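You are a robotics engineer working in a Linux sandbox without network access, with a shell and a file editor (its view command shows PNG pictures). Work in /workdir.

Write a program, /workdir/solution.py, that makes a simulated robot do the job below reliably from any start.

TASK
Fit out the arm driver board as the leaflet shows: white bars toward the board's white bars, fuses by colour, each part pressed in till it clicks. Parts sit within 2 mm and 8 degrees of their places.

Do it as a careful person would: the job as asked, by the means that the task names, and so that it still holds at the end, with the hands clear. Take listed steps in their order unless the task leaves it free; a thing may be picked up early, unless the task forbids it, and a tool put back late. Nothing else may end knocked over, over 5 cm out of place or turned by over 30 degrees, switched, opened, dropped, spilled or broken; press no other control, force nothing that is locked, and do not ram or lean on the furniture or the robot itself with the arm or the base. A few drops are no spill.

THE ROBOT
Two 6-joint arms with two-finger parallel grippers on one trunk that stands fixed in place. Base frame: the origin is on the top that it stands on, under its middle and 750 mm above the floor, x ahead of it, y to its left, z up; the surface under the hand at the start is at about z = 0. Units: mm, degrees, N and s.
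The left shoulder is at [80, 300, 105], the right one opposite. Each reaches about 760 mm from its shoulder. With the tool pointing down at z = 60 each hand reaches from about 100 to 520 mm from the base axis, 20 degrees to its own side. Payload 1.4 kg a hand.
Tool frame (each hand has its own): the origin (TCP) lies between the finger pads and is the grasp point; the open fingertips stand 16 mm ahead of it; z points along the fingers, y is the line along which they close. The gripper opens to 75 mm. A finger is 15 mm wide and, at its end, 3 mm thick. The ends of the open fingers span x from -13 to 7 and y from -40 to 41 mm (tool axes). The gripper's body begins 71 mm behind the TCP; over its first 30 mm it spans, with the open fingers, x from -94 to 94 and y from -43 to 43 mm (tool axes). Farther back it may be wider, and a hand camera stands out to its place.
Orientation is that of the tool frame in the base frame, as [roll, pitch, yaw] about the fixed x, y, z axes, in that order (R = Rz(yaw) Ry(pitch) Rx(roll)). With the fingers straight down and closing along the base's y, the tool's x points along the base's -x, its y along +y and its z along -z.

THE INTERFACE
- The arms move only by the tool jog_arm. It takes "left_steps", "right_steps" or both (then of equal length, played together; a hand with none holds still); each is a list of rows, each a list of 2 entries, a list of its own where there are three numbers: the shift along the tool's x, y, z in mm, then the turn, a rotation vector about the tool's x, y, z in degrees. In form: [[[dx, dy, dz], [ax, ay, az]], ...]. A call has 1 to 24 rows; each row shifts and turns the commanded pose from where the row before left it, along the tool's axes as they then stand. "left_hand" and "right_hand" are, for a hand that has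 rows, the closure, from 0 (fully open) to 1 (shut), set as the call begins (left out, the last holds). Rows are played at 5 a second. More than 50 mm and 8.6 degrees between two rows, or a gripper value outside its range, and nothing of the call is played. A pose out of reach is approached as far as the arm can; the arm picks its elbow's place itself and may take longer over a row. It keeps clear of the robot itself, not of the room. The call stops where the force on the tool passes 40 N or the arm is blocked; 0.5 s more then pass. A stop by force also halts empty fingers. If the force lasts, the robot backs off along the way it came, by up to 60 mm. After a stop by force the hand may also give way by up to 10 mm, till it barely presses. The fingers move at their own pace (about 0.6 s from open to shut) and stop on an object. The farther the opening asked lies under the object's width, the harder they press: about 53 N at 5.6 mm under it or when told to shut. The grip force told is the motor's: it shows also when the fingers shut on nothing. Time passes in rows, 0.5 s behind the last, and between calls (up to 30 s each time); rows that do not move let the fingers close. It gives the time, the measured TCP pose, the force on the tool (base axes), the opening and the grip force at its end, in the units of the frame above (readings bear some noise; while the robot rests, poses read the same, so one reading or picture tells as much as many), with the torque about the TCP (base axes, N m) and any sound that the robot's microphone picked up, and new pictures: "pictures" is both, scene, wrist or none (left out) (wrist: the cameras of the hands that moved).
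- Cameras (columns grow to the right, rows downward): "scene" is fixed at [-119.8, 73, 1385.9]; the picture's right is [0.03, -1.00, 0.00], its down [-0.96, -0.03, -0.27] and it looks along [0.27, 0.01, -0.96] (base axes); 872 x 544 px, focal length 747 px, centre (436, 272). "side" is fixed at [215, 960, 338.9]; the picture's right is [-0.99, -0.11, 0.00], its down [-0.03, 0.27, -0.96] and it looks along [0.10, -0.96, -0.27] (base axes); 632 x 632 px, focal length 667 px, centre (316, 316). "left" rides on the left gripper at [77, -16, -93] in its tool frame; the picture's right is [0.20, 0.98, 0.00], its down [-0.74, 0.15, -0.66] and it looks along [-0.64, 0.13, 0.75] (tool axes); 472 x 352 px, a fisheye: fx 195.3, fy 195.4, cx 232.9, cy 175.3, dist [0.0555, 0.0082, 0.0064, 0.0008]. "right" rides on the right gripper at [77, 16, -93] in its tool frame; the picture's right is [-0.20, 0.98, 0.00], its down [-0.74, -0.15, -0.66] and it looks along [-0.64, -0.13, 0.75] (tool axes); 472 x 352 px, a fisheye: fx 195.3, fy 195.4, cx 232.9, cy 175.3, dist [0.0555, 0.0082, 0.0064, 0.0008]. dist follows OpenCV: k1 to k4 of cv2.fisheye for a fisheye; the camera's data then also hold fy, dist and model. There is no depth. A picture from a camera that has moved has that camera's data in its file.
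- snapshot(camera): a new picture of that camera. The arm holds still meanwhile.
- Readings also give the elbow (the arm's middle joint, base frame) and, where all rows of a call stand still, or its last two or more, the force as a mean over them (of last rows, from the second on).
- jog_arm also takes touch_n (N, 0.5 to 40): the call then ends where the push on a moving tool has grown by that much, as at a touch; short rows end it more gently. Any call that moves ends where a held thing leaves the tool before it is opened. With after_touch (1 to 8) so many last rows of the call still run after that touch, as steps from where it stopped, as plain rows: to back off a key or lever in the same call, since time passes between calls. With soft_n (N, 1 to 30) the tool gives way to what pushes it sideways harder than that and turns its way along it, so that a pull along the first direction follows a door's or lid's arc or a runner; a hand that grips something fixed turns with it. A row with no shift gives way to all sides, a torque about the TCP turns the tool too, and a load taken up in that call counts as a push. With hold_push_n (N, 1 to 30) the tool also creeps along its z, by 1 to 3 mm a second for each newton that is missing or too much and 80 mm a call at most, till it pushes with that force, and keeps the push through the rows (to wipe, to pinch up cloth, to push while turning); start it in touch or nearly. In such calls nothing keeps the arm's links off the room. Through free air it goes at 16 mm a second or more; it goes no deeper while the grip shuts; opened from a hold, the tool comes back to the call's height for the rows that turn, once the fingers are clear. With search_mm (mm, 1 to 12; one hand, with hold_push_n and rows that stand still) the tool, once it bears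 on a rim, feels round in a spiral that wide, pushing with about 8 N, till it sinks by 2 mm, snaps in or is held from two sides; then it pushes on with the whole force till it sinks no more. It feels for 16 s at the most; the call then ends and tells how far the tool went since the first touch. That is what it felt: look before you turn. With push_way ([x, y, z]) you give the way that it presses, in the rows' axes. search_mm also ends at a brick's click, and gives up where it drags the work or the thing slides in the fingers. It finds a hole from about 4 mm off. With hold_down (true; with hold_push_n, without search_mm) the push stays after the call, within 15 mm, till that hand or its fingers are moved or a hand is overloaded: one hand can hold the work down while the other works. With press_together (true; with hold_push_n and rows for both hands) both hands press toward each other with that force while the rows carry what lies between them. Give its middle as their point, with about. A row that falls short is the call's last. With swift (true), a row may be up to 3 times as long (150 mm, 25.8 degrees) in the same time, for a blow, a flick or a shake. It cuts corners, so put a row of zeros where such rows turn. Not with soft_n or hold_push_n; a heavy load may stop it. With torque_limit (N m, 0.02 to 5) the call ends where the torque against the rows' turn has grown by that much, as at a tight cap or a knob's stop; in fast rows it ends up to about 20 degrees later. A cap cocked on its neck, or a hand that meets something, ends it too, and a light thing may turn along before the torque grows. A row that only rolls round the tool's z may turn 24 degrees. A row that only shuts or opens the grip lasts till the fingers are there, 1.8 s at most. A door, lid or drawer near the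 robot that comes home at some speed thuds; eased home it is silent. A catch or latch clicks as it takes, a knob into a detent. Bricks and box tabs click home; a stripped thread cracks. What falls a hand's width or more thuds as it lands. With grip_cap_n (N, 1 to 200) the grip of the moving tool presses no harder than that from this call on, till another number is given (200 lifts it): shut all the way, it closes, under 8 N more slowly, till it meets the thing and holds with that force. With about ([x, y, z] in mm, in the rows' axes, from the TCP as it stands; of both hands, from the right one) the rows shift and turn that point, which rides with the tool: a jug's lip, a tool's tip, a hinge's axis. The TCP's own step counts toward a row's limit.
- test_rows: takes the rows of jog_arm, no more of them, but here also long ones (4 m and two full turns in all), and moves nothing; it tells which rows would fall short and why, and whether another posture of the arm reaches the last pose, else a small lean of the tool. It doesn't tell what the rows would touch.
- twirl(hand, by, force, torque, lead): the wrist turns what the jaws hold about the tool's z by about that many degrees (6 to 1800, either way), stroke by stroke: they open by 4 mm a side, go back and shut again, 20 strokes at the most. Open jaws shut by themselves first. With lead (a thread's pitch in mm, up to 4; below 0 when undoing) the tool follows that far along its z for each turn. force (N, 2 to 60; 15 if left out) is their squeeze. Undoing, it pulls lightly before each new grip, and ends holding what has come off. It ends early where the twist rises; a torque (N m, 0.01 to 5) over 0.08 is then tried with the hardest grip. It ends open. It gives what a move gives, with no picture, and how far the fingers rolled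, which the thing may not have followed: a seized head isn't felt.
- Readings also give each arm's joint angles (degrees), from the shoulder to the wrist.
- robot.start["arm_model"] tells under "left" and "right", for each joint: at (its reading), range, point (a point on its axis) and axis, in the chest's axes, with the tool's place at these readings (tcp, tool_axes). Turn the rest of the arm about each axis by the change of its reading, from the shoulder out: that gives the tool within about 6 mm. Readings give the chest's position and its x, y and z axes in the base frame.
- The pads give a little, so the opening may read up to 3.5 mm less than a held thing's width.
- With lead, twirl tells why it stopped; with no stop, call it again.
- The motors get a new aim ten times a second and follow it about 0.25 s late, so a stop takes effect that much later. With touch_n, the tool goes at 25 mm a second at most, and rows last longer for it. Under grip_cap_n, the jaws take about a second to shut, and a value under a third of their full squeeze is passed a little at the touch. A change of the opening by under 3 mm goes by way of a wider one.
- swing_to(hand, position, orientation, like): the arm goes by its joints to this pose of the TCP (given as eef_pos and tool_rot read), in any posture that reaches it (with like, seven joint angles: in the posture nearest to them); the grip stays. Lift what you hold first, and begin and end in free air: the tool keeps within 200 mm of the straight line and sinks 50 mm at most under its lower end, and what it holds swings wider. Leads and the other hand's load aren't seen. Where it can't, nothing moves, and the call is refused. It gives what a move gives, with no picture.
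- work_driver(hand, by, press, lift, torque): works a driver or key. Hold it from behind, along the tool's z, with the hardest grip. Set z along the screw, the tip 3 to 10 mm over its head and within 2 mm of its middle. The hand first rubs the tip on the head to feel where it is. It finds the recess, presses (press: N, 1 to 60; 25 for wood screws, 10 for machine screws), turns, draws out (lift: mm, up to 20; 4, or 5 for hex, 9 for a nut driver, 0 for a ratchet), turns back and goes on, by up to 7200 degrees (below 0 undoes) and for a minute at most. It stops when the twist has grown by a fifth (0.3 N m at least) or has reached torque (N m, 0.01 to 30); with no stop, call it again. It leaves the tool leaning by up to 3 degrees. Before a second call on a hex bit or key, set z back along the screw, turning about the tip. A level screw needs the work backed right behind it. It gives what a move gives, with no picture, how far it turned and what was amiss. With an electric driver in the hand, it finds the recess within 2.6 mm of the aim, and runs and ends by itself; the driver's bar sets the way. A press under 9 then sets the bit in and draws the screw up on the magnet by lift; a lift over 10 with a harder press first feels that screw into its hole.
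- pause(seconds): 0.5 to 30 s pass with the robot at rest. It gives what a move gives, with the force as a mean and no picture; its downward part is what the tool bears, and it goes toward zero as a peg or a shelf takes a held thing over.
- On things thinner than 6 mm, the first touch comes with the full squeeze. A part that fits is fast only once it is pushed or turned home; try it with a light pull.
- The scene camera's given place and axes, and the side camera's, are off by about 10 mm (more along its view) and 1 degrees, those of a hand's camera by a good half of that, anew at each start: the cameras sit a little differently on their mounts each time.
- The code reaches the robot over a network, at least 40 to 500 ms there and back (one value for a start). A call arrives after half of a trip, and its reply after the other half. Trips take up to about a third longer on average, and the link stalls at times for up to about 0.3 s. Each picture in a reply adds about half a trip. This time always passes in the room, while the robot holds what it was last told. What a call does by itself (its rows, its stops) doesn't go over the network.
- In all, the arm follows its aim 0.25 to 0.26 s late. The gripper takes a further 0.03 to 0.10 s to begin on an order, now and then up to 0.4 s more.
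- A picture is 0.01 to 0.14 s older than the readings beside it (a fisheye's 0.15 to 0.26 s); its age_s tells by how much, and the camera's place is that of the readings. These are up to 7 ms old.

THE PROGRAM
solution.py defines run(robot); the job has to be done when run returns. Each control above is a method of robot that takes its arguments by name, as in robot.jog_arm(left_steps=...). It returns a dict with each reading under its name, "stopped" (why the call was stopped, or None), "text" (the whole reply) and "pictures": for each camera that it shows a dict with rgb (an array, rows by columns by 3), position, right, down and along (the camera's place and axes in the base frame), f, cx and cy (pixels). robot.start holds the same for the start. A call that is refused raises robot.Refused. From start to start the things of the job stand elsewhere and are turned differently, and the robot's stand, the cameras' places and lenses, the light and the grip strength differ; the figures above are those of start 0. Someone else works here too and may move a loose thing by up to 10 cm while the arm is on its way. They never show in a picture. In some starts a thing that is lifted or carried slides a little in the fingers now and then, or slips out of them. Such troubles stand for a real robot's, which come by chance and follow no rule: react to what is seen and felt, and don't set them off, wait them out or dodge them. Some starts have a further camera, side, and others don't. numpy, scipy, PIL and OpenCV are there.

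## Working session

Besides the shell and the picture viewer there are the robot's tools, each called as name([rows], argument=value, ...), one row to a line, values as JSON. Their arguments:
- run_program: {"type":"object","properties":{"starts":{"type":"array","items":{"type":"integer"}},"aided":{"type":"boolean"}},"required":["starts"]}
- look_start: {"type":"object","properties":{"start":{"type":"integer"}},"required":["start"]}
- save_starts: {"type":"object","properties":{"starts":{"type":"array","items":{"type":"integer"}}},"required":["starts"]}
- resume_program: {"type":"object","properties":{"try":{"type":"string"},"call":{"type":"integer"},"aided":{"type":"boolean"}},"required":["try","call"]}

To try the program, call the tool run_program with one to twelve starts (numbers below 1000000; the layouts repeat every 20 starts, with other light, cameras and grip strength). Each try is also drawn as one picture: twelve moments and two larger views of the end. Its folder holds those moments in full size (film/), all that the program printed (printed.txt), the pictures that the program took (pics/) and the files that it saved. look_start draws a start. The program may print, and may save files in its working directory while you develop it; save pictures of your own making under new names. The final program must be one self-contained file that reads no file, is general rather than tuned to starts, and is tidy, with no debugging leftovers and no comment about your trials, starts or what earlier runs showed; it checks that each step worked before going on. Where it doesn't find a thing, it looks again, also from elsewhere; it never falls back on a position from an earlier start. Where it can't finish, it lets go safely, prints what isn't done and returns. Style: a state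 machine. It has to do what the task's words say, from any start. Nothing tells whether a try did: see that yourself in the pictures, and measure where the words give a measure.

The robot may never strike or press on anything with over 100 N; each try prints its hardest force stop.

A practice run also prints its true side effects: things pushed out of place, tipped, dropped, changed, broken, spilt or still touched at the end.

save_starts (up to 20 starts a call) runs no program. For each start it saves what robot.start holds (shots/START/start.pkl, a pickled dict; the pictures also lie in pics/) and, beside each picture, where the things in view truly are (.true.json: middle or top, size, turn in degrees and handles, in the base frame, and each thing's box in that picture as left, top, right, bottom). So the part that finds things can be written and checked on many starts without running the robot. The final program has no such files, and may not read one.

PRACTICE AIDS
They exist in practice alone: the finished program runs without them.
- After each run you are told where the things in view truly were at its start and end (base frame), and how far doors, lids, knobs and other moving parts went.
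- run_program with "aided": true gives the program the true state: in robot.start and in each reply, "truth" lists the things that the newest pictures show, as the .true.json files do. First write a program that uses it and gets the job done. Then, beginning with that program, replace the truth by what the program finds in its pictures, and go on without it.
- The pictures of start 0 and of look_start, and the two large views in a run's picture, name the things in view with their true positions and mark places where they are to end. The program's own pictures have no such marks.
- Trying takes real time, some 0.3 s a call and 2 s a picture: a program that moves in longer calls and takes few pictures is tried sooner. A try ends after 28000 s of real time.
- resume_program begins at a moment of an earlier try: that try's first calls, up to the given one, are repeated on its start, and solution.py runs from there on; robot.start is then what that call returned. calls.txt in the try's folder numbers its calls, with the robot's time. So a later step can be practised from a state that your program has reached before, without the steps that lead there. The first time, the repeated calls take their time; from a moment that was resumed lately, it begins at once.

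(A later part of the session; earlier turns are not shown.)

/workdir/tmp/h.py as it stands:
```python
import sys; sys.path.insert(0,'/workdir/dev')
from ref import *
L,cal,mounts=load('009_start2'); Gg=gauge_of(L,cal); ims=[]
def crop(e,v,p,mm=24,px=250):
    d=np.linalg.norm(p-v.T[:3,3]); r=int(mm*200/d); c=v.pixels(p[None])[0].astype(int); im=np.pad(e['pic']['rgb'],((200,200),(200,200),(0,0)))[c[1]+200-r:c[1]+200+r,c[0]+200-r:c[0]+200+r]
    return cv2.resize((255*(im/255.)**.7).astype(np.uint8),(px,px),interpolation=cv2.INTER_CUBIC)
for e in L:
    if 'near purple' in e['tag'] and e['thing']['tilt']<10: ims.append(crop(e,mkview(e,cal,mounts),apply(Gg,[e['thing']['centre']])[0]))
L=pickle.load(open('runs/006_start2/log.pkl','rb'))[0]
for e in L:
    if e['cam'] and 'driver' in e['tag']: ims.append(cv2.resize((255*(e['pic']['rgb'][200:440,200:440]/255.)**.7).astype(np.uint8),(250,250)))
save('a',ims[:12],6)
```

```bash
cd /workdir; sed -n 290,330p src/j_job.py; cat src/i_plan.py
```

```text
                poses = world.measure(part, views, self.mover.terrain)
        if not poses:
            self.setback("it is not where it was")
            world.parts.remove(part)
            self.last_seen = part.middle
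            return self.search
        for other in world.near(part.middle, 110):
            if other is not part and not world.measure(other, views, self.mover.terrain):
                if np.linalg.norm(other.middle - part.middle) < 0.8 * (other.kind.radius + part.kind.radius):
                    world.parts.remove(other)
        return self.decide

    def search(self):
        """Looks all over the table around the place where the part was last."""
        world, (x, y) = self.world, self.last_seen[:2, None] + (-135, 135)
        self.survey_terrain()
        views = self.cover(self.nearest_arm(self.last_seen), grid(x, y, 20, 10).reshape(-1, 3), 4, (160, 300))
        world.refresh(views)
        world.spot_parts([view.hide(*view.fingers, 5) for view in views], x, y)
        return self.survey if self.kind in world.dropped and world.wanted(self.kind) > 0 else self.choose

    def find_board(self):
        """Looks for the board from higher up, with the part in hand."""
        self.setback("the board is not where it was")
        points = apply(self.world.place(self.world.board), grid((-170, 171), (-150, 151), 30, 15).reshape(-1, 3))
        self.cover(self.holder, points, 2, (240, 380))
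        return self.route

    # ---- states: moving a part

    def decide(self):
        """Chooses a grasp on the part.  If none leads to its seat, the part is first tipped or dragged."""
        part, planner = self.part, self.planner
        self.survey_terrain(part)
        picks = planner.picks(part.kind.grasps, part.T)
        if not picks and part.misses < 2:
            picks = planner.picks([replace(grasp, slack=1) for grasp in part.kind.grasps], part.T)
        if not picks or part.misses > 3:
            return self.drag
        for pick in picks:
            pick.cost += sum(pick.arm is other.arm and pick.grasp.T[:3, 1] @ other.grasp.T[:3, 1] > 0.9


# ------------------------------------------------------------------- planning

BACK, UP = shift(z=-45), shift(z=34)


def lean_of(T):
    """How far a tool is from pointing straight down."""
    return np.arccos(np.clip(-T[..., 2, 2], -1, 1))


@dataclass
class Hold:
    """An arm's grasp on a part at some place, and an opening of the fingers that has room there."""
    arm: Arm
    grasp: Grasp
    gap: float
    cost: float


@dataclass
class Plan:
    """A part is picked and brought to a goal: its seat, by way of a handover if there is a station, or a free place."""
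    cost: float
    pick: Hold
    put: Hold
    goal: np.ndarray
    seat: Seat = None
    station: np.ndarray = None


def hand_solids(side, gap):
    y = -16 if side == "left" else 16
    return finger_solids(gap) + [box("finger", (-94, 14), (-48, 48), (-135, -62)),
                                 box("finger", (60, 110), (y - 21, y + 21), (-135, -78))]


def distance_to(solids, points):
    """From points to convex solids; never more than the true distance."""
    return np.min([(points @ planes[:, :3].T + planes[:, 3]).max(1) for planes in solids], 0)


def hidden_by(solids, points, eyes):
    """For each eye and each point: whether one of some convex solids stands between them."""
    rays, hidden = eyes[:, None] - points, False
    for planes in solids:
        slopes = rays @ planes[:, :3].T + 1e-9
        levels = -(points @ planes[:, :3].T + planes[:, 3]) / slopes
        hidden = hidden | (np.where(slopes < 0, levels, 0).max(-1) < np.where(slopes > 0, levels, 1).min(-1))
    return hidden


class Planner:
    """Chooses grasps, and the way by which a part gets to its seat."""

    HANDOVER, SET_DOWN = 3.0, 2.5

    def __init__(self, mover, world):
        self.mover, self.world, self.random, self.hands = mover, world, mover.random, {}

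    def holds(self, arm, grasps, T, inserting=False):
        """Those of the grasps with which an arm can take or leave a part at T."""
        terrain, holds = self.mover.terrain, []
        for grasp in grasps:
            tool = T @ grasp.T
            if lean_of(tool) > ((33 if inserting else 48) + 8 * grasp.slack) * DEG:
                continue
            (q, *_), margins = arm.joints(np.array([tool, tool @ BACK, UP @ tool]))
            margin = (margins + grasp.slack * np.array([0.02, 0.07, 0.07])).min()
            if margin < 0.05 or terrain.arm_room(arm_balls(arm.side, q, grasp.width + 9)) < 6 - 4 * grasp.slack:
                continue
            way = shift(z=1.5) @ np.array([tool, tool @ shift(z=-8), tool @ shift(z=-20), shift(z=12) @ tool])
            options = []
            for play, cost in ((7, 0), (4.5, 0.4)) if inserting else ((12, 0), (8, 0.2), (5, 0.8)):
                points = np.vstack([self.mover.points(arm, grasp.width + play), finger_points(grasp.width)])
                beside, above = (room.min() for room in terrain.room(way, points))
                if min(beside + 0.2, above + 0.4) > -1.2 * grasp.slack:
                    options.append((cost + 0.4 * max(3 - beside, 0), grasp.width + play))
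            if options:
                cost, gap = min(options)
                cost += grasp.cost + (1 + 2 * inserting) * 2 * lean_of(tool) ** 2 + 5 * max(0.25 - margin, 0)
                holds.append(Hold(arm, grasp, gap, cost))
        return sorted(holds, key=lambda hold: hold.cost)

    def picks(self, grasps, T):
        return sorted((hold for arm in self.mover.arms for hold in self.holds(arm, grasps, T)), key=lambda hold: hold.cost)

    def seatings(self, seats, grasps):
        """Every way to stand at one of the seats with a part in hand: (seat, the part's pose, hold)."""
        board, options = self.world.place(self.world.board), []
        for seat, arm in itertools.product(seats, self.mover.arms):
            for T in [seat.T] if seat.kind.keyed else [seat.T, seat.T @ flat_pose(0, 0, np.pi)]:
                options += [(seat, T, hold) for hold in self.holds(arm, grasps, board @ T, True)]
        return options

    def hand(self, side, gap):
        if (side, gap) not in self.hands:
            self.hands[side, gap] = [hull_planes(corners) for _, corners in hand_solids(side, gap)]
        return self.hands[side, gap]

    def hands_apart(self, giver, taker):
        """The room between two hands at one part, as one comes and the other goes."""
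        rooms = []
        for a, b in ((giver, taker), (taker, giver)):
            points = np.vstack([self.mover.points(b.arm, b.grasp.width + 9), finger_points(b.grasp.width)])
            points = apply(inv(a.grasp.T) @ b.grasp.T, np.vstack([points, points - (0, 0, 12)]))
            need = 0.04 * np.linalg.norm(points - (0, 0, TIP), axis=1)
            rooms += [(distance_to(self.hand(a.arm.side, a.grasp.width + play), points) - need).min() for play in (0, 9)]
        return min(rooms)

    def station(self, giver, taker):
        """A pose in free air at which the taker's shoulder alone brings its fingers straight onto the part, or None."""
        count, mover, draw = 3000 + 6000 * giver.grasp.slack, self.mover, self.random.uniform
        spots = draw((150, -230, 90), (440, 230, 270 if giver.grasp.T[:3, 2] @ taker.grasp.T[:3, 2] > -0.1 else 400), (count, 3))
        out = spots - ARM_FOOT[taker.arm.side]
        bearing = np.arctan2(out[:, 1], out[:, 0])
        pitch = -np.arctan2(out[:, 2] - 105, np.hypot(out[:, 0], out[:, 1]) - 20) + draw(-5, 5, count) * DEG
        tools = tool_pose(spots, bearing, pitch, draw(-5, 5, count) * DEG) @ pose(rot(2, draw(-2, 2, count)))
        stations = tools[taker.arm.lever(tools) > 200] @ inv(taker.grasp.T)
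        for hold in (giver, taker):
            stations = stations[inverse(hold.arm.side, stations @ hold.grasp.T)[1] > 0.08]
        if not len(stations):
            return None
        balls, scores = [], np.ones(len(stations))
        for hold in (giver, taker):
            tools = stations @ hold.grasp.T
            away = tools @ shift(z=-70) if hold is giver else hold.arm.tool(hold.arm.over(tools, 80))
            q, margins = hold.arm.joints(np.array([tools, away]))
            room = np.min([mover.room(hold.arm, each, hold.grasp.width, True) for each in q], 0)
            scores = np.min([scores, *margins, room / 70], 0)
            balls.append(arm_balls(hold.arm.side, q[0], hold.grasp.width + 9))
        for a, b in (balls, balls[::-1]):
            scores = np.min([scores, room_between(a, b, ARM_BALLS) / 70, (room_between(a, b, LINK_BALLS) - 18) / 70], 0)
        return stations[scores.argmax()] if scores.max() > 0.07 - 0.02 * giver.grasp.slack else None

    def lookouts(self, holder, tool, points):
        """Joint readings, with scores, from which the free hand sees points past the holder's hand at a pose.

        They leave that hand room to go down, up and back.
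        """
        mover, middle = self.mover, points.mean(0)
        watcher = mover.other(holder)
        q, cameras = mover.vantages(watcher, middle[None], (110, 330), 24000)
        low = holder.joints(tool)[0]
        pressing = low + holder.give(low, (0, 0, TIP), np.array([0, 0, -40]))
        for posture in (pressing, low, *holder.joints(np.array([UP @ tool, tool @ BACK]))[0]):
            balls = arm_balls(holder.side, posture, holder.gap + 7)
            clear = np.concatenate([room_between(arm_balls(watcher.side, batch, watcher.gap), balls)
                                    for batch in np.array_split(q, 10)]) > 25 + mover.SHY
            q, cameras = q[clear], cameras[clear]
        eyes, hand = cameras[:, :3, 3], self.hand(holder.side, round(holder.gap))

        def seen(targets):
            free = ~hidden_by(hand, apply(inv(tool), targets), apply(inv(tool), eyes))
            return (free * mover.sharpness(watcher, cameras, targets)).mean(1)

        board = apply(self.world.place(self.world.board), grid((-75, 76), (-50, 51), 50, 20).reshape(-1, 3))
        ways = [way / np.linalg.norm(way, axis=-1, keepdims=True) for way in (eyes - middle, (tool @ holder.mount)[:3, 3] - middle)]
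        across = np.linalg.norm(np.cross(*ways), axis=1) * mover.terrain.in_sight(middle, eyes)
        return q, 3 * across * seen(points) * np.sqrt(np.minimum(seen(board), 0.4) / 0.4)

    def to_seat(self, picks, seatings, limit=np.inf):
        """The cheapest plan, under a limit, that leads from one of the picks to one of the seatings."""
        plans = []
        for pick, (seat, goal, put) in itertools.product(picks, seatings):
            if pick.arm is put.arm:
                if pick.grasp is put.grasp:
                    plans.append(Plan(pick.cost + put.cost, pick, put, goal, seat))
            elif -0.6 < pick.grasp.T[:3, 2] @ put.grasp.T[:3, 2] < 0.3 and not put.grasp.slack:
                plans.append(Plan(pick.cost + put.cost + self.HANDOVER, pick, put, goal, seat))
        best, rooms, failures = None, {}, 0
        for plan in sorted(plans, key=lambda plan: plan.cost):
            if plan.cost >= limit or len(rooms) > 400 or failures > 40:
                break
            if plan.pick.arm is not plan.put.arm:
                pair = id(plan.pick), id(plan.put.grasp)
                if pair in rooms:
                    continue
                rooms[pair] = self.hands_apart(plan.pick, plan.put)
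                plan.cost += max(3 - rooms[pair], 0)
                if rooms[pair] < 0.8 - 0.8 * plan.pick.grasp.slack or plan.cost >= limit:
                    continue
                plan.station = self.station(plan.pick, plan.put)
                if plan.station is None:
                    failures += 1
                    continue
            best, limit = plan, plan.cost
        return best

    def free_places(self, kind, rotations, count=1500):
        """Random poses on free ground, with a part turned about the vertical from one of the rotations."""
        terrain = self.mover.terrain
        spots = self.random.uniform((140, -380, 0), (470, 380, 0), (count, 3))
        spots[:, 2] = terrain.floor[terrain.cells(spots)]
        spots = spots[(terrain.distance(spots) - kind.radius > 10) & (spots[:, 2] < 10)]
        yaws = self.random.uniform(-np.pi, np.pi, len(spots))
        places = kind.looks.lying(rot(2, yaws) @ self.random.choice(rotations, len(spots)), spots)
        return places[np.argsort(abs(spots[:, 1]) + abs(spots[:, 0] - 260) + self.random.uniform(0, 250, len(spots)))]

    def anywhere(self, kind, hold):
        """A plan to put down a part that is held, as nearly as can be the way it usually lies.

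        If the fingertips would meet the ground first, it is let go just over the ground.
        """
        tools = tool_pose((0, 0, 0), 0, *self.random.uniform((-46, -35), (46, 35), (400, 2)).T * DEG)
        tilts = tools[:, :3, :3] @ hold.grasp.T[:3, :3].T
        tilts = tilts[np.argsort(-(tilts[:, 2] @ np.transpose(kind.ups)).max(1))]
        for rotations, rises in ((turns(kind.ups, 1), (0, 3, 6)), (tilts[:30], (0, 3)), (tilts[:100], (0, 4)), (tilts, (0, 7, 14))):
            for rise in rises:
                for place in shift(z=rise) @ self.free_places(kind, rotations)[:100]:
                    for put in self.holds(hold.arm, [hold.grasp], place):
                        if put.cost - hold.grasp.cost < 2:
                            return Plan(put.cost, hold, put, place)
        raise Blocked("no place to put it down")

    def drag(self, part):
        """An arm, a pose of its shut fingertips on a part, and a shift that takes the part toward free ground."""
        count, terrain, draw = 400, self.mover.terrain, self.random.uniform
        heights, (x, y, _) = apply(part.T, part.kind.corners)[:, 2], apply(part.T, [part.kind.core])[0]
        starts = tool_pose((x, y, heights.max()), *draw((-180, -30, -20), (180, 30, 20), (count, 3)).T * DEG) @ shift(z=-TIP)
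        ways, options = rot(2, draw(-np.pi, np.pi, count))[..., 0] * 24, []
        gains = np.mean([np.minimum(terrain.distance((x, y, heights.min() + 2) + share * ways), 30) for share in (0.3, 0.6, 1)], 0)
        for arm in self.mover.arms:
            tools = np.array([starts @ BACK, starts, pose(p=ways) @ starts])
            q, margins = arm.joints(tools)
            for i in np.flatnonzero(margins.min(0) > 0.06):
                own = terrain.arm_room(arm_balls(arm.side, q[:, i], 0))
                if own.min() > 4 and terrain.room(tools[:, i], self.mover.points(arm, 0))[0].min() > -0.6:
                    options.append((gains[i] + 0.1 * min(own[2], 40) - 8 * lean_of(starts[i]), arm, starts[i], ways[i]))
        if not options:
            raise Blocked("no way to get at it")
        return max(options, key=lambda option: option[0])[1:]

    def by_set_down(self, kind, T, picks, seatings, limit):
        """The cheapest plan that first moves a part to a place from which it can go to a seat."""
        rotations, best, tried = list(turns(kind.ups, 1)), None, 0
        if (np.dot(kind.ups, T[2, :3]) < np.cos(45 * DEG)).all():
            rotations.append(T[:3, :3])
        for place in self.free_places(kind, rotations):
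            moves = [(pick.cost + put.cost + self.SET_DOWN, pick, put) for pick in picks[:12]
                     for put in self.holds(pick.arm, [pick.grasp], place)]
            if moves:
                cost, pick, put = min(moves, key=lambda move: move[0])
                onward = self.to_seat(self.picks(kind.grasps, place), seatings, limit - cost)
                if onward:
                    best = Plan(cost + onward.cost, pick, put, place)
                    limit = best.cost
                tried += 1
                if tried >= (14 if best else 40):
                    break
        return best

    def plan(self, kind, T, picks, seats):
        """The cheapest plan for a part at T that begins with one of the picks, or None."""
        seatings = self.seatings(seats, kind.grasps + [pick.grasp for pick in picks if pick.grasp.slack])
        direct = self.to_seat(picks, seatings)
        limit = direct.cost if direct else np.inf
        least = self.SET_DOWN + 1 + self.HANDOVER * (T[2, 2] < 0.7)
        if picks and seatings and limit > least + picks[0].cost + min(hold.cost for *_, hold in seatings):
            return self.by_set_down(kind, T, picks, seatings, limit) or direct
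        return direct
```

```bash
cd /workdir; cat src/h_world.py src/g_parts.py
```

```text
# ---------------------------------------------------------------------- world

@dataclass(eq=False)
class Part:
    """A loose part.  Until it has been seen from near, only its place counts, not its turn."""
    kind: Kind
    T: np.ndarray
    score: float
    exact: bool = False
    misses: int = 0  # how often the fingers have failed to get it where it lies

    @property
    def middle(self):
        return self.kind.middle(self.T)


@dataclass(eq=False)
class Seat:
    """A part's place on the board."""
    kind: Kind
    T: np.ndarray
    taken: bool = False


class World:
    """What is known of the things on the table."""

    POLE = [disc("", 0, 0, 52, 0, 60)[1], disc("", 0, 0, 36, 0, 300)[1]]
    TRAY_EDGE = Model(TRAY_RIM + [TRAY_CARD])
    CELL = 3.0

    def __init__(self, calibration):
        self.calibration, self.kinds = calibration, leaflet_order()
        self.seats = [Seat(kind, T) for kind in self.kinds for T in kind.seats]
        self.trays = (Landmark("modules tray", modules_tray_solids(), ("pink",), 10),
                      Landmark("fuse tray", fuse_tray_solids(), ("pink",), 11))
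        self.leaflet, self.parts, self.dropped = None, [], set()
        self.model_board()

    def fitted_board(self, without=None):
        """The solids of the board with the parts in it."""
        solids = board_solids()
        for seat in self.seats:
            if seat.taken and seat is not without:
                solids += [(":".join([ink, seat.kind.name, *rest]), corners)
                           for material, corners in moved(seat.T, seat.kind.solids)
                           for ink, *rest in [material.split(":")] if corners[:, 2].max() > 26]
        return solids

    def model_board(self):
        self.board = Landmark("board", self.fitted_board(), ("pcb", "socket", "red", "yellow", "purple", "orange"), 19)

    def mark(self, seat, taken):
        seat.taken = taken
        self.model_board()

    def wanted(self, kind):
        """How many more loose parts of a kind there must be than are known."""
        return sum(seat.kind is kind and not seat.taken for seat in self.seats) - sum(part.kind is kind for part in self.parts)

    def place(self, landmark):
        return self.calibration.place(landmark.name)

    def refresh(self, views):
        """Gives views their cameras' poses by the newest calibration."""
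        for view in views:
            T = self.calibration.camera(view.side, view.q, view.way)
            view.T, view.fingers = T, (view.fingers[0], T @ inv(view.T) @ view.fingers[1])

    def complete(self):
        return all(self.place(landmark) is not None for landmark in (self.board, *self.trays))

    def learn(self, landmark, view, found):
        """Takes a landmark's fit to a view into the calibration.  Returns its pose as the view then shows it."""
        seen, before = inv(view.T) @ found.T, self.place(landmark)
        self.calibration.add(view, landmark.name, found)
        self.calibration.solve()
        self.refresh([view])
        if before is not None and landmark in self.trays:
            self.carry(before, self.place(landmark))
        return view.T @ seen

    def register(self, view):
        """Looks for the board and the trays in a view and learns from them."""
        for landmark in (self.board, *self.trays):
            if found := landmark.find(view.hide(*view.fingers, 4 if view.sure else 12), self.place(landmark)):
                self.learn(landmark, view, found)

    def carry(self, before, after):
        """The parts in a tray go along with it."""
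        for part in self.parts:
            if (abs(apply(inv(before), [part.middle])[0, :2]) < TRAY_BOTTOM[1][-1, :2]).all():
                part.T = after @ inv(before) @ part.T

    def fixtures(self):
        """The board and the trays, as models with their poses."""
        pairs = [(landmark.model, self.place(landmark)) for landmark in (self.board, *self.trays)]
        pairs += [(self.TRAY_EDGE, self.place(tray)) for tray in self.trays]
        return [(model, T) for model, T in pairs if T is not None]

    def scenery(self, without=None):
        return self.fixtures() + [(part.kind.model, part.T) for part in self.parts if part.exact and part is not without]

    def sides(self):
        """The table is known between these y; beyond the trays and the parts lie other things."""
        edges = [apply(self.place(tray), TRAY_BOTTOM[1])[:, 1] for tray in self.trays if self.place(tray) is not None]
        if len(edges) < 2:
            return 0, 0
        edges = np.hstack(edges + [part.middle[1] + (-30, 30) for part in self.parts if part.exact])
        return edges.min() - 15, edges.max() + 15

    def terrain(self, without=None):
        low, high = self.sides()
        obstacles = [*self.POLE, box("", (720, 800), (-950, 950), (0, 300))[1],
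                     box("", (10, 800), (high, 950), (0, 88))[1], box("", (10, 800), (-950, low), (0, 42 if low else 88))[1]]
        leaflet = self.leaflet if self.leaflet is not None else flat_pose(455, 0, -90 * DEG) @ np.diag([4, 1, 1, 1])
        obstacles += [apply(leaflet, corners) for corners in LEAFLET_SLICES]
        obstacles += [apply(T, corners) for model, T in self.scenery(without) for corners in model.solids]
        obstacles += [disc("", *part.middle[:2], part.kind.radius + 3, 0, 38)[1]
                      for part in self.parts if not part.exact and part is not without]
        floors = [(self.place(tray), TRAY_BOTTOM) for tray in self.trays] + [(self.place(self.board), PCB)]
        return Terrain([apply(T, corners) for T, (_, corners) in floors if T is not None], obstacles)

    def colour_maps(self, views, cells, terrain):
        """For each kind: how much of its colour the views show over each cell of the table."""
        inks = sorted({ink for kind in self.kinds for ink in kind.colours})
        maps, weights, fixtures = np.zeros((len(self.kinds),) + cells.shape[:2], np.float32), 0.15, self.fixtures()
        for view in views:
            weight = view_weight(view, cells + (0, 0, 10), terrain)
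            if weight.any():
                patch = Patch(view, cells[weight > 0][::7], 30)
                marks = np.zeros(view.image.shape[:2] + (len(inks),), np.float32)
                marks[patch.low[1]:, patch.low[0]:][:patch.height, :patch.width] = evidence(
                    patch.image, inks, patch.backdrops(fixtures))
                for total, kind in zip(maps, self.kinds):
                    image = np.maximum(marks[..., [inks.index(ink) for ink in kind.colours]].max(-1), 0)
                    total += weight * view.sample(cells + (0, 0, 0.6 * kind.height), image)[0]
                weights = weights + weight
        return (maps / weights).astype(np.float32)

    def spot_parts(self, views, x, y):
        """Finds anew the parts that lie within a rectangle of the table; on the board, only those that were dropped."""
        self.parts = [part for part in self.parts if not (x[0] < part.middle[0] < x[1] and y[0] < part.middle[1] < y[1])]
        terrain, cells, found = self.terrain(), grid(np.add(x, (-30, 30)), np.add(y, (-30, 30)), self.CELL), []
        cells[..., 2] = terrain.floor[terrain.cells(cells)]
        low, high = self.sides()
        beyond = (cells[..., 1] < low) | (cells[..., 1] > high)
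        ground = (terrain.layers[terrain.cells(cells)][..., 0] < 10) | beyond
        for side in SIDES:
            ground &= (abs(cells - ARM_FOOT[side])[..., :2] > (52, 108)).any(-1)
        for kind, colour in list(zip(self.kinds, self.colour_maps(views, cells, terrain)))[::-1]:
            free = ground | (cells[..., 2] > 10) & (kind in self.dropped)
            for part in self.parts + [part for part in found if part.score > 100]:
                free &= np.linalg.norm((cells - part.middle)[..., :2], axis=-1) > part.kind.radius + 3
            size = 0.35 * kind.radius / self.CELL
            blobs = (smooth(colour * free, size) - 1.5 * smooth(colour * free, 3 * size)) * free * (1 - 0.7 * beyond)
            peaks = np.flatnonzero((blobs == cv2.dilate(blobs, np.ones((17, 17)))) & (blobs > 0.02))
            count = max(self.wanted(kind), 0) + 2 * len(kind.colours) + (kind in self.dropped)
            if any(seat.kind is kind and not seat.taken for seat in self.seats):
                found += [self.check_spot(kind, views, cells.reshape(-1, 3)[peak], blobs.ravel()[peak], terrain)
                          for peak in peaks[np.argsort(-blobs.ravel()[peaks])][:count]]
        self.found = found #DEV
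        for part in sorted(found, key=lambda part: -part.score):
            weakest = min((other.score for other in self.parts if other.kind is part.kind), default=0)
            if part.score > (4 if self.wanted(part.kind) > 0 else 0.4 * weakest + 15) and not self.near(part.middle, 20):
                self.parts.append(part)

    def identify(self, kind, views, point, reach, terrain, without=None):
        """Fits of a part around a point, the best first; none if that is a fitted one.  On the board it may lie high."""
        spot, rises = np.r_[point[:2], terrain.floor[terrain.cells(point)]], (0, 8, 16)
        fits = sorted((found for rise in rises[:3 if spot[2] > 10 else 1]
                       for found in kind.identify(views, spot + (0, 0, rise), reach, self.scenery(without))),
                      key=lambda found: -found.merit)
        fitted = [seat.kind.middle(self.place(self.board) @ seat.T) for seat in self.seats if seat.taken]
        return [] if any(np.linalg.norm(middle - kind.middle(fits[0].T)) < 11 for middle in fitted) else fits

    def check_spot(self, kind, views, spot, strength, terrain):
        """A part at a spot that has its colour, scored by how well its model suits the best views."""
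        weights = np.array([view_weight(view, spot + [[(0, 0, 12)]], terrain).item() for view in views])
        best = [views[i] for i in np.argsort(-weights)[:3] if weights[i] > 0.25 * weights.max()]
        for found in best and self.identify(kind, best, spot, 12, terrain):
            return Part(kind, found.T, np.sqrt(strength) * max(found.support - 0.25, 0) * found.merit)
        return Part(kind, shift(*spot), 0)

    def measure(self, part, views, terrain):
        """Finds a part's pose from near views.  Returns it with any others that suit nearly as well, or nothing."""
        kind = part.kind
        views = [view for view in views if view.share_seen(apply(part.T, kind.corners)) > 0.7]
        fits = views and self.identify(kind, views, part.middle, 16, terrain, part)
        if not fits:
            return []
        best = fits[0]
        colour = kind.looks.colour_share(views, best.T, self.fixtures())
        rivals = [found.T for found in fits if (best.merit - found.merit) * len(views) < 280 and kind.differ(found.T, best.T)]
        dprint("   measure %s %s sup %.2f merit %.0f col %.2f tilt %.0f rivals %d" % (kind.name, kind.middle(best.T), best.support, best.merit, colour, np.arccos(best.T[2, 2]) / DEG, len(rivals))) #DEV
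        if best.support < 0.42 or best.merit < 380 or colour + best.support < 0.62:
            return []
        rise = terrain.height(apply(best.T, kind.corners)).min()
        sight = np.mean([kind.middle(best.T) - view.T[:3, 3] for view in views], 0)
        part.T, part.exact = shift(*sight * (-rise / sight[2] if rise < 4 else 0)) @ best.T, True
        return [part.T] + rivals

    def pinned(self, view, bare, board):
        """The view in a list, with its camera set right by the board as `bare` shows it; empty if it does not."""
        found = self.board.match(bare, board, 0.15)
        self.dev("pinned", found, board) #DEV
        if not found or gap_between(found.T, board)[0] > 15:
            return []
        view.T = board @ inv(found.T) @ view.T
        return [view]

    def shows_fitted(self, views, board, seat):
        """Whether views show a seat's part right down in it and the right way round."""
        kind, T, scenery = seat.kind, board @ seat.T, [(Model(self.fitted_board(seat)), board)]
        views = [view for view in views if view.share_seen(apply(T, kind.corners)) > 0.4]
        if not views:
            return False
        right, reverse = (fit(views, kind.model, T @ turn, spread((0.6, 0.6, 3), 1), ((2, 3), (1, 6)), scenery, 2, 0.3)
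                          for turn in (np.eye(4), flat_pose(0, 0, np.pi)))
        self.dev("seated", right, T) #DEV
        dprint("      reverse merit %.0f" % reverse.merit) #DEV
        reversed_ = kind.keyed and reverse.merit > right.merit + 100
        return right.support > 0.33 and (inv(T) @ right.T)[2, 3] < 3.3 and not reversed_

    def near(self, point, reach):
        return [part for part in self.parts if np.linalg.norm((part.middle - point)[:2]) < reach]


def view_weight(view, points, terrain):
    """How sharply and how steeply a view shows a grid of points; zero where they are hidden."""
    rays = view.T[:3, 3] - points
    distance = np.linalg.norm(rays, axis=-1)
    shown = view.sample(points)[1] & terrain.in_sight(points, view.T[:3, 3])
    return shown * (view.focal[0] * rays[..., 2] / distance ** 2) ** 2


# ---------------------------------------------------------------------- parts

@dataclass
class Faces:
    """Two opposite faces of a part that the fingers can close on, along one of its axes."""
    axis: int
    width: float
    middle: tuple
    depths: tuple            # how far the fingertips may reach past the middle, the best first
    cost: float = 0.0
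    leans: tuple = (0, 180)  # of the fingers, from coming straight down against `up`
    deepest: float = np.inf  # no point of the fingers gets farther than this under the middle
    up: tuple = (0, 0, 1)


@dataclass(eq=False)
class Grasp:
    """The tool's pose in a part's frame."""
    T: np.ndarray
    width: float
    cost: float = 0.0
    slack: int = 0           # 1 once the part is held so, when less is asked of its margins


def grasps_on(faces):
    points, up = finger_points(faces.width), np.array(faces.up, float)
    for lean, turn, (rank, depth) in itertools.product(range(-165, 181, 15), (1, -1), enumerate(faces.depths)):
        closing = turn * np.eye(3)[faces.axis]
        R = np.c_[np.cross(up, closing), closing, -up] @ rot(1, lean * DEG)
        T = pose(R, faces.middle) @ shift(0.3 * depth, 0, depth - TIP)
        lift = max(((faces.middle - apply(T, points)) @ up).max() - faces.deepest, 0)
        if faces.leans[0] <= abs(lean) <= faces.leans[1] and lift < 3:
            yield Grasp(pose(p=lift * up) @ T, faces.width, faces.cost + 0.3 * rank + 0.1 * lift)


class Kind:
    """A kind of part: how it looks, how it can be held and where it goes on the board."""

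    ANY_TURN = turns(sphere(60), 20)

    def __init__(self, step, name, solids, colours, faces, seats, socket_top, ups=((0, 0, 1),)):
        self.step, self.name, self.solids, self.colours, self.model = step, name, solids, colours, Model(solids)
        self.looks = Looks(solids, sorted({material.split(":")[0] for material, _ in solids}))
        self.centre, self.corners, self.radius = self.looks.centre, self.looks.corners, self.looks.radius
        self.grasps = [grasp for pair in faces for grasp in grasps_on(pair)]
        self.seats, self.usual = [shift(*seat) for seat in seats], turns(ups[:1], 36)
        self.travel = socket_top - seats[0][2]
        self.keyed = any(material == "white" for material, _ in solids)
        self.ups, self.height = ups, np.ptp(self.corners @ ups[0])
        core = max(self.model.solids, key=lambda corners: np.prod(np.ptp(corners, axis=0)))
        self.core = core.mean(0)
        twins = [np.eye(3)] + [rot(axis, np.pi) for axis in range(3 if self.keyed else 2)]
        if abs(np.subtract(*np.ptp(core, axis=0)[::2])) < 3:
            twins += [rot(1, np.pi / 2) @ R for R in twins]
        self.twins = shift(*self.core) @ pose(np.array(twins)) @ shift(*-self.core)

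    def middle(self, T):
        return apply(T, [self.centre])[..., 0, :]

    def differ(self, A, B):
        """Whether the part is turned quite differently in two poses."""
        same = [B] if self.keyed else [B, B @ flat_pose(0, 0, np.pi)]
        return gap_between(A, np.array(same))[1].min() > 30 * DEG

    def identify(self, views, spot, reach, scenery):
        """Fits of a part that lies within reach of a spot."""
        def fitted(T):
            return fit(views, self.model, T, spread(3, 10), ((2, 3), (1, 6)), scenery, stiffness=2, wobble=0.6)

        marked = [self.looks.marks(view, spot + (0, 0, 12), reach + 2, scenery) for view in views]
        fits = [fitted(T) for R, count in ((self.usual, 3), (self.ANY_TURN, 4))
                for T in self.looks.search(marked, self.looks.lying(R, spot), reach)[:count]]
        return fits + [fitted(T) for T in max(fits, key=lambda found: found.merit).T @ self.twins[1:]]

    def mistake(self, views, T, scenery, closing=None):
        """If the views show plainly that the part at T lies another way round, the turn that leads to that.

        Fingers that are shut on the part along `closing`, in its own axes, rule out some turns.
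        """
        twins = [twin for twin in self.twins if closing is None or abs(closing @ twin[:3, :3] @ closing) > 0.7]
        fits = [fit(views, self.model, T @ twin, spread(2, 3), ((2, 2), (1, 5)), scenery, 2, 0.3) for twin in twins]
        best = max(fits, key=lambda found: found.merit)
        dprint("      twins", np.round([found.merit for found in fits])) #DEV
        return inv(T) @ best.T if (best.merit - fits[0].merit) * len(views) > 270 and best.support > 0.35 else None


def fuse_kind(colour, x):
    faces, ups = [Faces(1, 4.5, (0, 0, 14.5), (4, 2), leans=(0, 45))], ((0, 1, 0), (0, -1, 0))
    for up in ups:
        faces += [Faces(0, 18.4, (0, 0, z), (1.5,), cost, (0, 45), 1.5, up) for z, cost in ((9, 0.2), (7.5, 0.2), (13, 0.4))]
        faces.append(Faces(2, 18.8, (0, 0, 9.4), (1.5,), 1.0, (0, 45), 1.5, up))
    return Kind(4, colour + " fuse", fuse_solids(colour), (colour,), faces, [(x, -47.6, 19.3)], 24.9, ups)


def leaflet_order():
    """The kinds of part, in the order of the leaflet's steps."""
    dark = ("glass", "navy", "slate")
    display = [Faces(0, 33.8, (0, 0, 12.7), (4, 2.5)), Faces(1, 32.8, (0, 0, 12.7), (4, 2.5)),
               Faces(1, 26, (0, 0, 8), (2,), 0.3, (135, 180))]
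    processor = [*(Faces(1, 23.5, (x, 0, 12.7), (4, 2.5), abs(x) / 20) for x in (0, -14, 14)),
                 Faces(0, 55, (0, 0, 12.7), (4, 2.5), 1.0)]
    driver = [Faces(0, 16.8, (0, 3.8, 22), (5, 3), 0, (0, 105), 7), Faces(1, 16, (0, 3.8, 22), (5, 3), 0.2, (0, 105), 7),
              Faces(0, 25.9, (0, 0, 12.7), (4, 2.5), 0.2), Faces(1, 33, (0, 0, 12.7), (4, 2.5), 0.2)]
    relay = [Faces(axis, width, (0, 0, z), (6, 3), 0.2 * (1 - axis) + 0.1 * (z != 25))
             for axis, width in enumerate((22.5, 15.5)) for z in (14, 25, 29)]
    plug = [Faces(axis, width, (0, 0, z), (5, 2.5), 0.2 * (1 - axis) + 0.1 * (z != 18))
            for axis, width in enumerate((21.5, 13.5)) for z in (11, 18)]
    return [Kind(2, "display", display_solids(), dark, display, [(3, -5.6, 17.4)], 23),
            Kind(2, "processor", processor_solids(), dark, processor, [(-56, -5.6, 17.4)], 23),
            Kind(3, "driver", driver_solids(), ("purple",), driver, [(x, 41.24, 17.8) for x in DRIVER_X], 23),
            *map(fuse_kind, ("red", "blue", "yellow"), FUSE_X),
            Kind(5, "plug", plug_solids(), ("green",), plug, [(x, -47.6, 16.8) for x in PLUG_X], 24.9),
            Kind(6, "relay", relay_solids(), ("orange",), relay, [(x, -5.6, 17.2) for x in RELAY_X], 25.4)]
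```

```bash
cd /workdir; cat src/e_room.py; cat dev/h.py
```

```text
# ------------------------------------------------------------------ clearance

def finger_points(gap):
    """Points on both fingers, dense near the tips."""
    sections = np.array(FINGER)
    points = []
    for z in (TIP, TIP - 2.5, 9, 4, -2, -9, -17, -26, -36, -46, -55):
        low, high, inner, thin, thick = (np.interp(-z, -sections[:, 0], column) for column in sections.T[1:])
        rounding = 2.5 * (z == TIP)
        for share in np.linspace(0, 1, 4 if z > -10 else 3):
            x = low + rounding + share * (high - low - 2 * rounding)
            faces = (inner, thin + share * (thick - thin)) if z > 0 or share == 0 else (thin + share * (thick - thin),)
            points += [(x, side * (gap / 2 + y), z) for y in faces for side in (-1, 1)]
    return np.array(points)


def body_points(side):
    """Points on the gripper's body and on its camera."""
    y = -16 if side == "left" else 16
    body = itertools.product((-94, -60, -25, 12), (-48, -16, 16, 48), (-66,))
    back = itertools.product((-94, 12), (-48, 0, 48), (-95,))
    camera = [(x, y + dy, z) for x, z in ((96, -82), (66, -92), (108, -106), (70, -125)) for dy in (-19, 19)]
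    return np.array([*body, *back, *camera], float)


def arm_balls(side, q, gap):
    """Centres of balls that cover an arm from the foot to the fingers; BALL_RADII has their sizes."""
    frames, y = links(side, q), gap / 2
    pairs = (-70, 25, -82), (-15, 25, -82), (-70, y + 10, -58), (-18, y + 10, -55), (-22, y + 5, -24), (-3, y + 1, 0)
    hand = [(-44, 0, -120), (30, 0, -125), (84, -16 if side == "left" else 16, -106)]
    hand += [(x, sign * across, z) for x, across, z in pairs for sign in (-1, 1)]
    spots = ((0, [(0, 0, -75), (0, 0, -35)]), (1, [(0, 0, z) for z in range(0, 265, 44)]),
             (2, [(x, 0, 60) for x in (50, 110, 160, 205, 245)]), (3, [(0, 0, -74), (62, 0, -74)]), (6, hand))
    return np.concatenate([apply(frames[link], points) for link, points in spots], -2)


BALL_RADII = np.r_[42, 42, 46, [36] * 5, 54, 52, 36, 34, 36, 46, 44, 44, 40, 22, 30, np.repeat([34, 34, 27, 27, 23, 17], 2)]
SHOULDER_BALLS, WRIST_BALLS, HAND_BALLS = np.s_[:8], np.s_[10:17], np.s_[16:]
LINK_BALLS, ARM_BALLS = np.s_[:16], np.s_[:19]


def room_between(a, b, first=np.s_[:], second=np.s_[:]):
    """Least distance between the chosen balls of two arms."""
    a, b = a[..., first, :], b[..., second, :]
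    squares = (a ** 2).sum(-1)[..., None] + (b ** 2).sum(-1)[..., None, :] - 2 * a @ np.swapaxes(b, -1, -2)
    return (np.sqrt(abs(squares)) - BALL_RADII[first, None] - BALL_RADII[second]).min((-1, -2))


class Terrain:
    """Heights of all that stands on the table, in cells of 1 mm."""

    LOW, SIZE, TALL = np.array([-200, -950]), np.array([1000, 1900]), 255
    RADII = np.array([0, 1, 2, 3, 5, 8, 12, 17, 24, 33, 45, 62])

    def __init__(self, floors, obstacles):
        """Takes lists of convex solids, as their corners: those to stand on, and those to keep clear of."""
        self.floor, layers = self.heights(floors), [self.heights(obstacles)]
        for step in np.diff(self.RADII):
            grown = layers[-1]
            for k in range(step):
                shape = cv2.MORPH_CROSS if (self.RADII[len(layers) - 1] + k) % 2 else cv2.MORPH_RECT
                grown = cv2.dilate(grown, cv2.getStructuringElement(shape, (3, 3)))
            layers.append(grown)
        self.layers = np.stack(layers, -1)

    def heights(self, solids):
        heights = np.zeros(self.SIZE, np.uint8)
        for corners in sorted(solids, key=lambda corners: corners[:, 2].max()):
            outline = cv2.convexHull((corners[:, :2] - self.LOW)[:, ::-1].round().astype(np.int32))
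            cv2.fillConvexPoly(heights, outline, int(np.clip(round(corners[:, 2].max()), 0, self.TALL)))
        return heights

    def cells(self, points):
        index = np.clip(points[..., :2] - self.LOW + 0.5, 0, self.SIZE - 1).astype(int)
        return index[..., 0], index[..., 1]

    def distance(self, points):
        """From points to the nearest obstacle, up to the largest radius."""
        tops = self.layers[self.cells(points)]
        rise = np.maximum(points[..., 2:].astype(np.float32) - tops, 0)
        rise[tops == 0], rise[tops == self.TALL] = 99, 0
        across = np.r_[0, (self.RADII[1:] + self.RADII[:-1]) / 2].astype(np.float32)
        return np.sqrt((rise ** 2 + across ** 2).min(-1))

    def height(self, points):
        """Of points over the floor under them."""
        return points[..., 2] - self.floor[self.cells(points)]

    def in_sight(self, points, eyes):
        """Whether nothing stands between points and eyes, but for what is right at the points."""
        rays = eyes - points
        steps = np.minimum(np.array([22, 30, 40, 52, 68, 90, 120, 160]) / np.linalg.norm(rays, axis=-1)[..., None], 1)
        way = points[..., None, :] + rays[..., None, :] * steps[..., None]
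        return (way[..., 2] > self.layers[self.cells(way) + (3,)]).all(-1)

    def room(self, T, points):
        """What is left between tool points and the obstacles, and between them and the floor.

        Points far from the fingertips are placed less exactly, and so need more.
        """
        need = 0.5 + 0.06 * np.linalg.norm(points - (0, 0, TIP), axis=1)
        world = apply(T, points)
        return (self.distance(world) - need).min(-1), (self.height(world) - need).min(-1)

    def arm_room(self, balls):
        """What is left around an arm's wrist and forearm, and between its hand and its own shoulder."""
        wrist = balls[..., WRIST_BALLS, :]
        outside = (np.minimum(self.distance(wrist), wrist[..., 2]) - BALL_RADII[WRIST_BALLS]).min(-1)
        return np.minimum(2 * outside, room_between(balls, balls, SHOULDER_BALLS, HAND_BALLS))


class Blocked(Exception):
    """There is no way to do what was asked."""


class Mover:
    """Moves the two arms clear of the terrain and of each other."""

    ROOM = 18
    STRAY = 22  # is added over the floor, for parts that are not where they were seen
    SHY = 8     # is added between the arms

    def __init__(self, robot, calibration):
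        self.ear, self.terrain, self.random = Ear(), None, np.random.default_rng(1)
        self.arms = [Arm(robot, side, calibration, self.ear) for side in SIDES]

    def other(self, arm):
        return self.arms[arm is self.arms[0]]

    @staticmethod
    def points(arm, gap):
        return np.vstack([finger_points(gap), body_points(arm.side)])

    def room(self, arm, q, gap=None, alone=False):
        """The least room around an arm and its load, at each of the joint readings q."""
        if len(q) > 100:
            return np.concatenate([self.room(arm, half, gap, alone) for half in np.array_split(q, 2)])
        gap, other = arm.gap if gap is None else gap, self.other(arm)
        beside, above = self.terrain.room(arm.tool(q), np.vstack([self.points(arm, gap), arm.load]))
        balls = arm_balls(arm.side, q, max(gap, arm.gap))
        rooms = [beside, above - self.STRAY, self.terrain.arm_room(balls)]
        if not alone:
            rooms.append(room_between(balls, arm_balls(other.side, other.q, other.gap)) - self.SHY)
        return np.min(rooms, 0)

    def ease(self, arm):
        """Takes an arm that is in a tight spot a little way toward where it has more room."""
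        now = self.room(arm, arm.q[None])[0]
        steps = self.random.normal(size=(400, 6)) * self.random.uniform(1, 6, (400, 1)) * DEG
        steps = steps[inverse(arm.side, forward(arm.side, arm.q + steps))[1] > 0.03]
        if now < self.ROOM and len(steps):
            rooms = np.array([self.room(arm, arm.q + share * steps) for share in (0.15, 0.4, 0.7, 1)])
            gains = (np.minimum(rooms, self.ROOM + 10).mean(0) - now) * (rooms.min(0) > now - 0.5)
            if gains.max() > 1:
                arm.follow(arm.arc(arm.q, arm.q + steps[gains.argmax()], 15), free=False)

    def route(self, arm, goal, gap):
        """The shortest of many random ways that keeps its room."""
        ends = np.array([arm.q, goal])
        least = np.minimum(self.room(arm, ends, gap) - 1, self.ROOM)
        ways = [ends]
        for scale in (0.3, 0.6, 1.0, 1.5):
            for shares in ([0.5], [0.1, 0.9], [0, 0.5, 1], [0], [1]):
                noise = self.random.normal(size=(40, len(shares), 6)) * scale * DEG * np.array([10, 22, 22, 25, 20, 15])
                vias = np.clip(arm.q + np.outer(shares, goal - arm.q) + noise, *(JOINT_RANGE + (0.06, -0.06)).T)
                vias = vias[inverse(arm.side, forward(arm.side, vias))[1].min(1) > 0.03]
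                ways += [np.vstack([arm.q, via, goal]) for via in vias]
        ways.sort(key=lambda way: np.linalg.norm(np.diff(way, axis=0) * (4, 4, 3, 2, 2, 1), axis=1).sum())
        for way in ways:
            fine = np.vstack([arm.arc(a, b, 14, 5) for a, b in zip(way, way[1:])])
            along = np.cumsum(np.linalg.norm(np.diff(forward(arm.side, fine)[:, :3, 3], axis=0, prepend=0), axis=1))
            need = np.minimum(np.minimum(least[0] + 0.1 * (along - along[0]), least[1] + 0.1 * (along[-1] - along)),
                              self.ROOM)
            if all((self.room(arm, fine[k::4], gap) >= need[k::4]).all() for k in range(min(4, len(fine)))):
                return np.vstack([arm.arc(a, b) for a, b in zip(way, way[1:])])
        raise Blocked("no free way")

    def travel(self, arm, goal, **options):
        if arm.adrift:
            arm.resync()
        return arm.follow(self.route(arm, goal, options.get("gap")), **options)

    def vantages(self, arm, aims, distances, count=3000):
        """Random joint readings from which the camera looks down on one of the aims, with the cameras' poses."""
        draw = self.random.uniform
        cameras = tool_pose((0, 0, 0), draw(-np.pi, np.pi, count), draw(-45, 30, count) * DEG,
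                            draw(-25, 25, count) * DEG) @ arm.mount
        rays = arm.lens.rays(draw(110, 360, count), draw(40, 140, count)).T
        offsets = (cameras[:, :3, :3] @ rays[..., None])[..., 0] * draw(*distances, (count, 1))
        cameras[:, :3, 3] = self.random.choice(aims, count) - offsets
        q, margin = arm.joints(cameras @ inv(arm.mount))
        good = (margin > 0.07) & (offsets[:, 2] < -0.45 * np.linalg.norm(offsets, axis=1))
        return q[good], cameras[good]

    @staticmethod
    def sharpness(arm, cameras, points):
        """How well each camera would see each point: pixels to the mm across and along the table, in the mean."""
        local = apply(inv(cameras), points)
        at = np.clip(arm.lens.project(local), 0, arm.lens.size - 1).astype(int)
        distance = np.linalg.norm(local, axis=-1)
        steepness = np.clip((cameras[..., None, 2, 3] - points[:, 2]) / distance, 0, 1)
        return arm.lens.valid[at[..., 1], at[..., 0]] * arm.lens.focal[0] / distance * np.sqrt(steepness)

    def go_to_best(self, arm, q, scores, room, **options):
        """Goes to the best of the joint readings q that has room and a way to it, and tells whether there was one."""
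        order = np.argsort(-(scores - 0.04 * np.linalg.norm(q - arm.q, axis=1)))
        for first in range(0, len(order), 100):
            batch = order[first:first + 100]
            for i in batch[self.room(arm, q[batch]) > room][:2]:
                try:
                    self.travel(arm, q[i], **options)
                    return True
                except Blocked:
                    continue
        return False

    def look_from_best(self, arm, q, scores, room=14):
        if not self.go_to_best(arm, q, scores, room, still=2, pictures="wrist"):
            raise Blocked("no place to look from")
        return arm.view()
"""dev harness: logging, state pickles, resume"""
from sol import *
import sol,pickle,time,glob,io,os,traceback,sys
np.set_printoptions(precision=2,suppress=True,linewidth=170)
D6=lambda T:log6(T)/spread(1,1)
LOG=[None]
def dprint(*a):
    if LOG[0]: print(*a,file=LOG[0],flush=True)
    else: print(*a)
sol.dprint=dprint
KNOWN=('stopped','text','time_s','eef_pos','tool_rot','force','torque','gap','angles','elbow','position','axes','pictures','truth','taken','arm_model','so far')
class Rob:
    def __init__(s,robot,n=0): s.robot=robot; s.start=robot.start; s.Refused=robot.Refused; s.n=n; s.truth=robot.start.get('truth') or []; s.last=robot.start; s.trace=[]
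    def __getattr__(s,name):
        def call(**k):
            try: r=getattr(s.robot,name)(**k)
            except s.Refused as e: dprint('   ! refused',name,e); raise
            s.n+=1; s.last=r; s.truth=r.get('truth') or s.truth
            s.trace.append((s.n,name,k,{a:b for a,b in r.items() if a not in('pictures','truth')}))
            for key in r:
                if not key.endswith(KNOWN) and 'allow' not in key: dprint('   !',s.n,key,':',str(r[key])[:200])
            if r.get('stopped'): dprint('   !',s.n,'stopped',r['stopped'])
            return r
        return call
class P(pickle.Pickler):
    def persistent_id(s,o):
        if isinstance(o,Rob): return ('robot',)
        if isinstance(o,tuple) and len(o)==5 and o[0] is Stopped: return ('troubles',)
        if isinstance(o,Kind): return ('kind',o.name)
        if isinstance(o,Terrain): return ('none',)
        if isinstance(o,np.ndarray) and o.ndim==3 and o.shape[2]==3 and o.shape[0]>300: return ('none',)
class U(pickle.Unpickler):
    def persistent_load(s,p): return s.rob if p[0]=='robot' else (Stopped,Blocked,getattr(s.rob,'Refused',Blocked),ValueError,cv2.error) if p[0]=='troubles' else None if p[0]=='none' else KINDS[p[1]]
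KL=leaflet_order(); KINDS={k.name:k for k in KL}; sol.leaflet_order=lambda:KL
def load_state(f,rob=None):
    u=U(open(f,'rb')); u.rob=rob; return u.load()
VIEWS=[]
_view=Arm.view
def view(s):
    v=_view(s); r=s.robot
    if isinstance(r,Rob): VIEWS.append(dict(n=r.n,side=s.side,q=s.q,way=s.way,gap=s.gap,T=v.T,tool=v.fingers[1],truth=r.truth,pic={k:x for k,x in s.reply['pictures'][s.side].items() if k!='rgb'})); v.n=r.n
    return v
Arm.view=view
def desc(p):
    if not p: return 'NONE'
    h=lambda x:'%s w%.0f g%.0f c%.1f p%s z%s'%(x.arm.side[0],x.grasp.width,x.gap-x.grasp.width,x.cost,x.grasp.T[:3,3].round(),x.grasp.T[:3,2].round(1))
    return '%.1f %s | %s | %s'%(p.cost,'hand%s'%p.station[:3,3].round() if p.station is not None else 'seat%s'%p.goal[:2,3].round() if p.seat else 'down%s'%p.goal[:2,3].round(),h(p.pick),h(p.put))
FITS=[]
class Dev(Job):
    def dev(s,tag,a,b=None,c=None):
        n=s.rob.n
        if tag=='plan': dprint('   plan',desc(a))
        elif isinstance(a,Fit):
            m=a.matches[0]; dprint('   %d %s d%s ag %.2f ex %.0f sup %.2f merit %.0f'%(n,tag,D6(inv(b)@a.T),a.agreement,a.explained,a.support,a.merit)+(' | slid d%s ex %.0f'%(D6(inv(a.T)@c.T),c.explained) if c and c.explained>1.04*a.explained else ''))
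            I=m.patch.image; im=np.hstack([np.clip(I,0,1)**.8,np.clip(I-m.rest,0,1)**.8])*255; cv2.imwrite('m/%03d_%s.png'%(n,tag),im[...,::-1].astype(np.uint8))
            FITS.append((n,tag,s.kind and s.kind.name,a.T,b))
        elif a is None: dprint('   %d %s NONE'%(n,tag))
        elif b is not None: dprint('   %d %s d%s'%(n,tag,D6(inv(b)@a)))
        else: dprint('   %d %s'%(n,tag),a)
    def setback(s,reason,weight=1):
        if sys.exc_info()[0] and issubclass(sys.exc_info()[0],(ValueError,cv2.error)): traceback.print_exc(file=LOG[0])
        dprint('   ** %d %s'%(s.rob.n,reason)); s.setbacks[s.kind]+=weight; s.notes=getattr(s,'notes',[])+['%d %s %s'%(s.rob.n,s.kind and s.kind.name[:4],reason[:28])]
    SAVE=('choose','decide','route','align','review')
    LIMIT=800; T0=time.time(); MINUTES=80; NOTES=32
    def step(s,state):
        name=state.__name__
        dprint('[%d %.0fs cpu %.0f real %.0f,%dM] %s %s'%(s.rob.n,s.rob.last['time_s'],time.process_time(),time.time()-s.T0,rss(),name,s.kind.name if s.kind else ''))
        if name in s.SAVE:
            s.state=name; P(open('st/%03d_%s_%.1f.pkl'%(s.rob.n,name,s.rob.last['time_s']),'wb')).dump((s.rob.n,s.rob.last['time_s'],s.__dict__))
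        if s.rob.n>s.LIMIT or time.time()-s.T0>60*s.MINUTES or len(getattr(s,'notes',[]))>s.NOTES or os.path.exists('/workdir/STOP') or os.path.exists('STOP'): return None
        nxt=super().step(state)
        if name in('survey','search'):
            for p in s.world.parts: dprint('    ',p.kind.name,p.middle,'%.0f'%p.score)
        return nxt
JOB=[None]
World.dev=lambda s,*a:JOB[0] and JOB[0].dev(*a)
def main(robot,cls=Dev,state=None):
    rob=Rob(robot); LOG[0]=open('dev.txt','w'); os.makedirs('m',exist_ok=True); os.makedirs('st',exist_ok=True); job=None
    try:
        if robot.start['time_s']>0:
            f=sorted(glob.glob('/workdir/runs/*_start%s/st/*_%.1f.pkl'%(os.getcwd().split('start')[-1],robot.start['time_s'])),key=os.path.getmtime)
            run0=f[0].split('/')[3]; f=[x for x in f if x.split('/')[3]==run0][0]
            JOB[0]=job=cls.__new__(cls); n,t,d=load_state(f,rob); job.__dict__=d; rob.n=n; job.notes=[]; dprint('resumed',f); job.survey_terrain()
            if hasattr(job,'resumed'): job.resumed()
            st=getattr(job,state or job.state)
            while st: st=job.step(st)
        else: JOB[0]=job=cls(rob); job.rob=rob; job.run()
    except Exception: traceback.print_exc(file=sys.stdout)
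    finally:
        pickle.dump((VIEWS,rob.trace,FITS),open('log.pkl','wb')); N=getattr(job,'notes',[])
        import resource; print(rob.n,'calls, cpu %.0f rss %.0f seats %d;'%(time.process_time(),resource.getrusage(0).ru_maxrss/1e3,sum(x.taken for x in job.world.seats)),len(N),'setbacks:','; '.join(N[:14]))
def run(robot): main(robot)
class Run:
    """a logged run"""
    def __init__(s,name):
        s.dir=min(glob.glob('/workdir/runs/%s*'%name),key=len); s.V,s.trace,s.F=pickle.load(open(s.dir+'/log.pkl','rb')); s.VN={v['n']:v for v in s.V}
        fs=sorted(glob.glob(s.dir+'/pics/*.png'),key=lambda f:int(f.split('/')[-1].split('_')[0])); shot=[t[0] for t in s.trace if t[2].get('pictures','none')!='none']; s.files=dict(zip(shot[::-1],fs[::-1])); s.extra=len(fs)-len(shot)
    def view(s,n):
        v=s.VN[n]; rgb=cv2.imread(s.files[n])[...,::-1]; w=View(dict(v['pic'],rgb=rgb),v['T'])
        w.side,w.q,w.way,w.gap,w.sure,w.n=v['side'],v['q'],v['way'],v['gap'],True,n; w.fingers=(Model(finger_solids(v['gap'])),v['tool'])
        return w.hide(palm_model(v['gap']),v['tool'],3)
    def state(s,n,name=''):
        fs=[f for f in glob.glob(s.dir+'/st/*%s*.pkl'%name) if int(f.split('/')[-1].split('_')[0])<=n]
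        f=max(fs,key=lambda f:int(f.split('/')[-1].split('_')[0])); job=Dev.__new__(Dev); job.__dict__=load_state(f,type('R',(),dict(n=n))())[2]; return job
```

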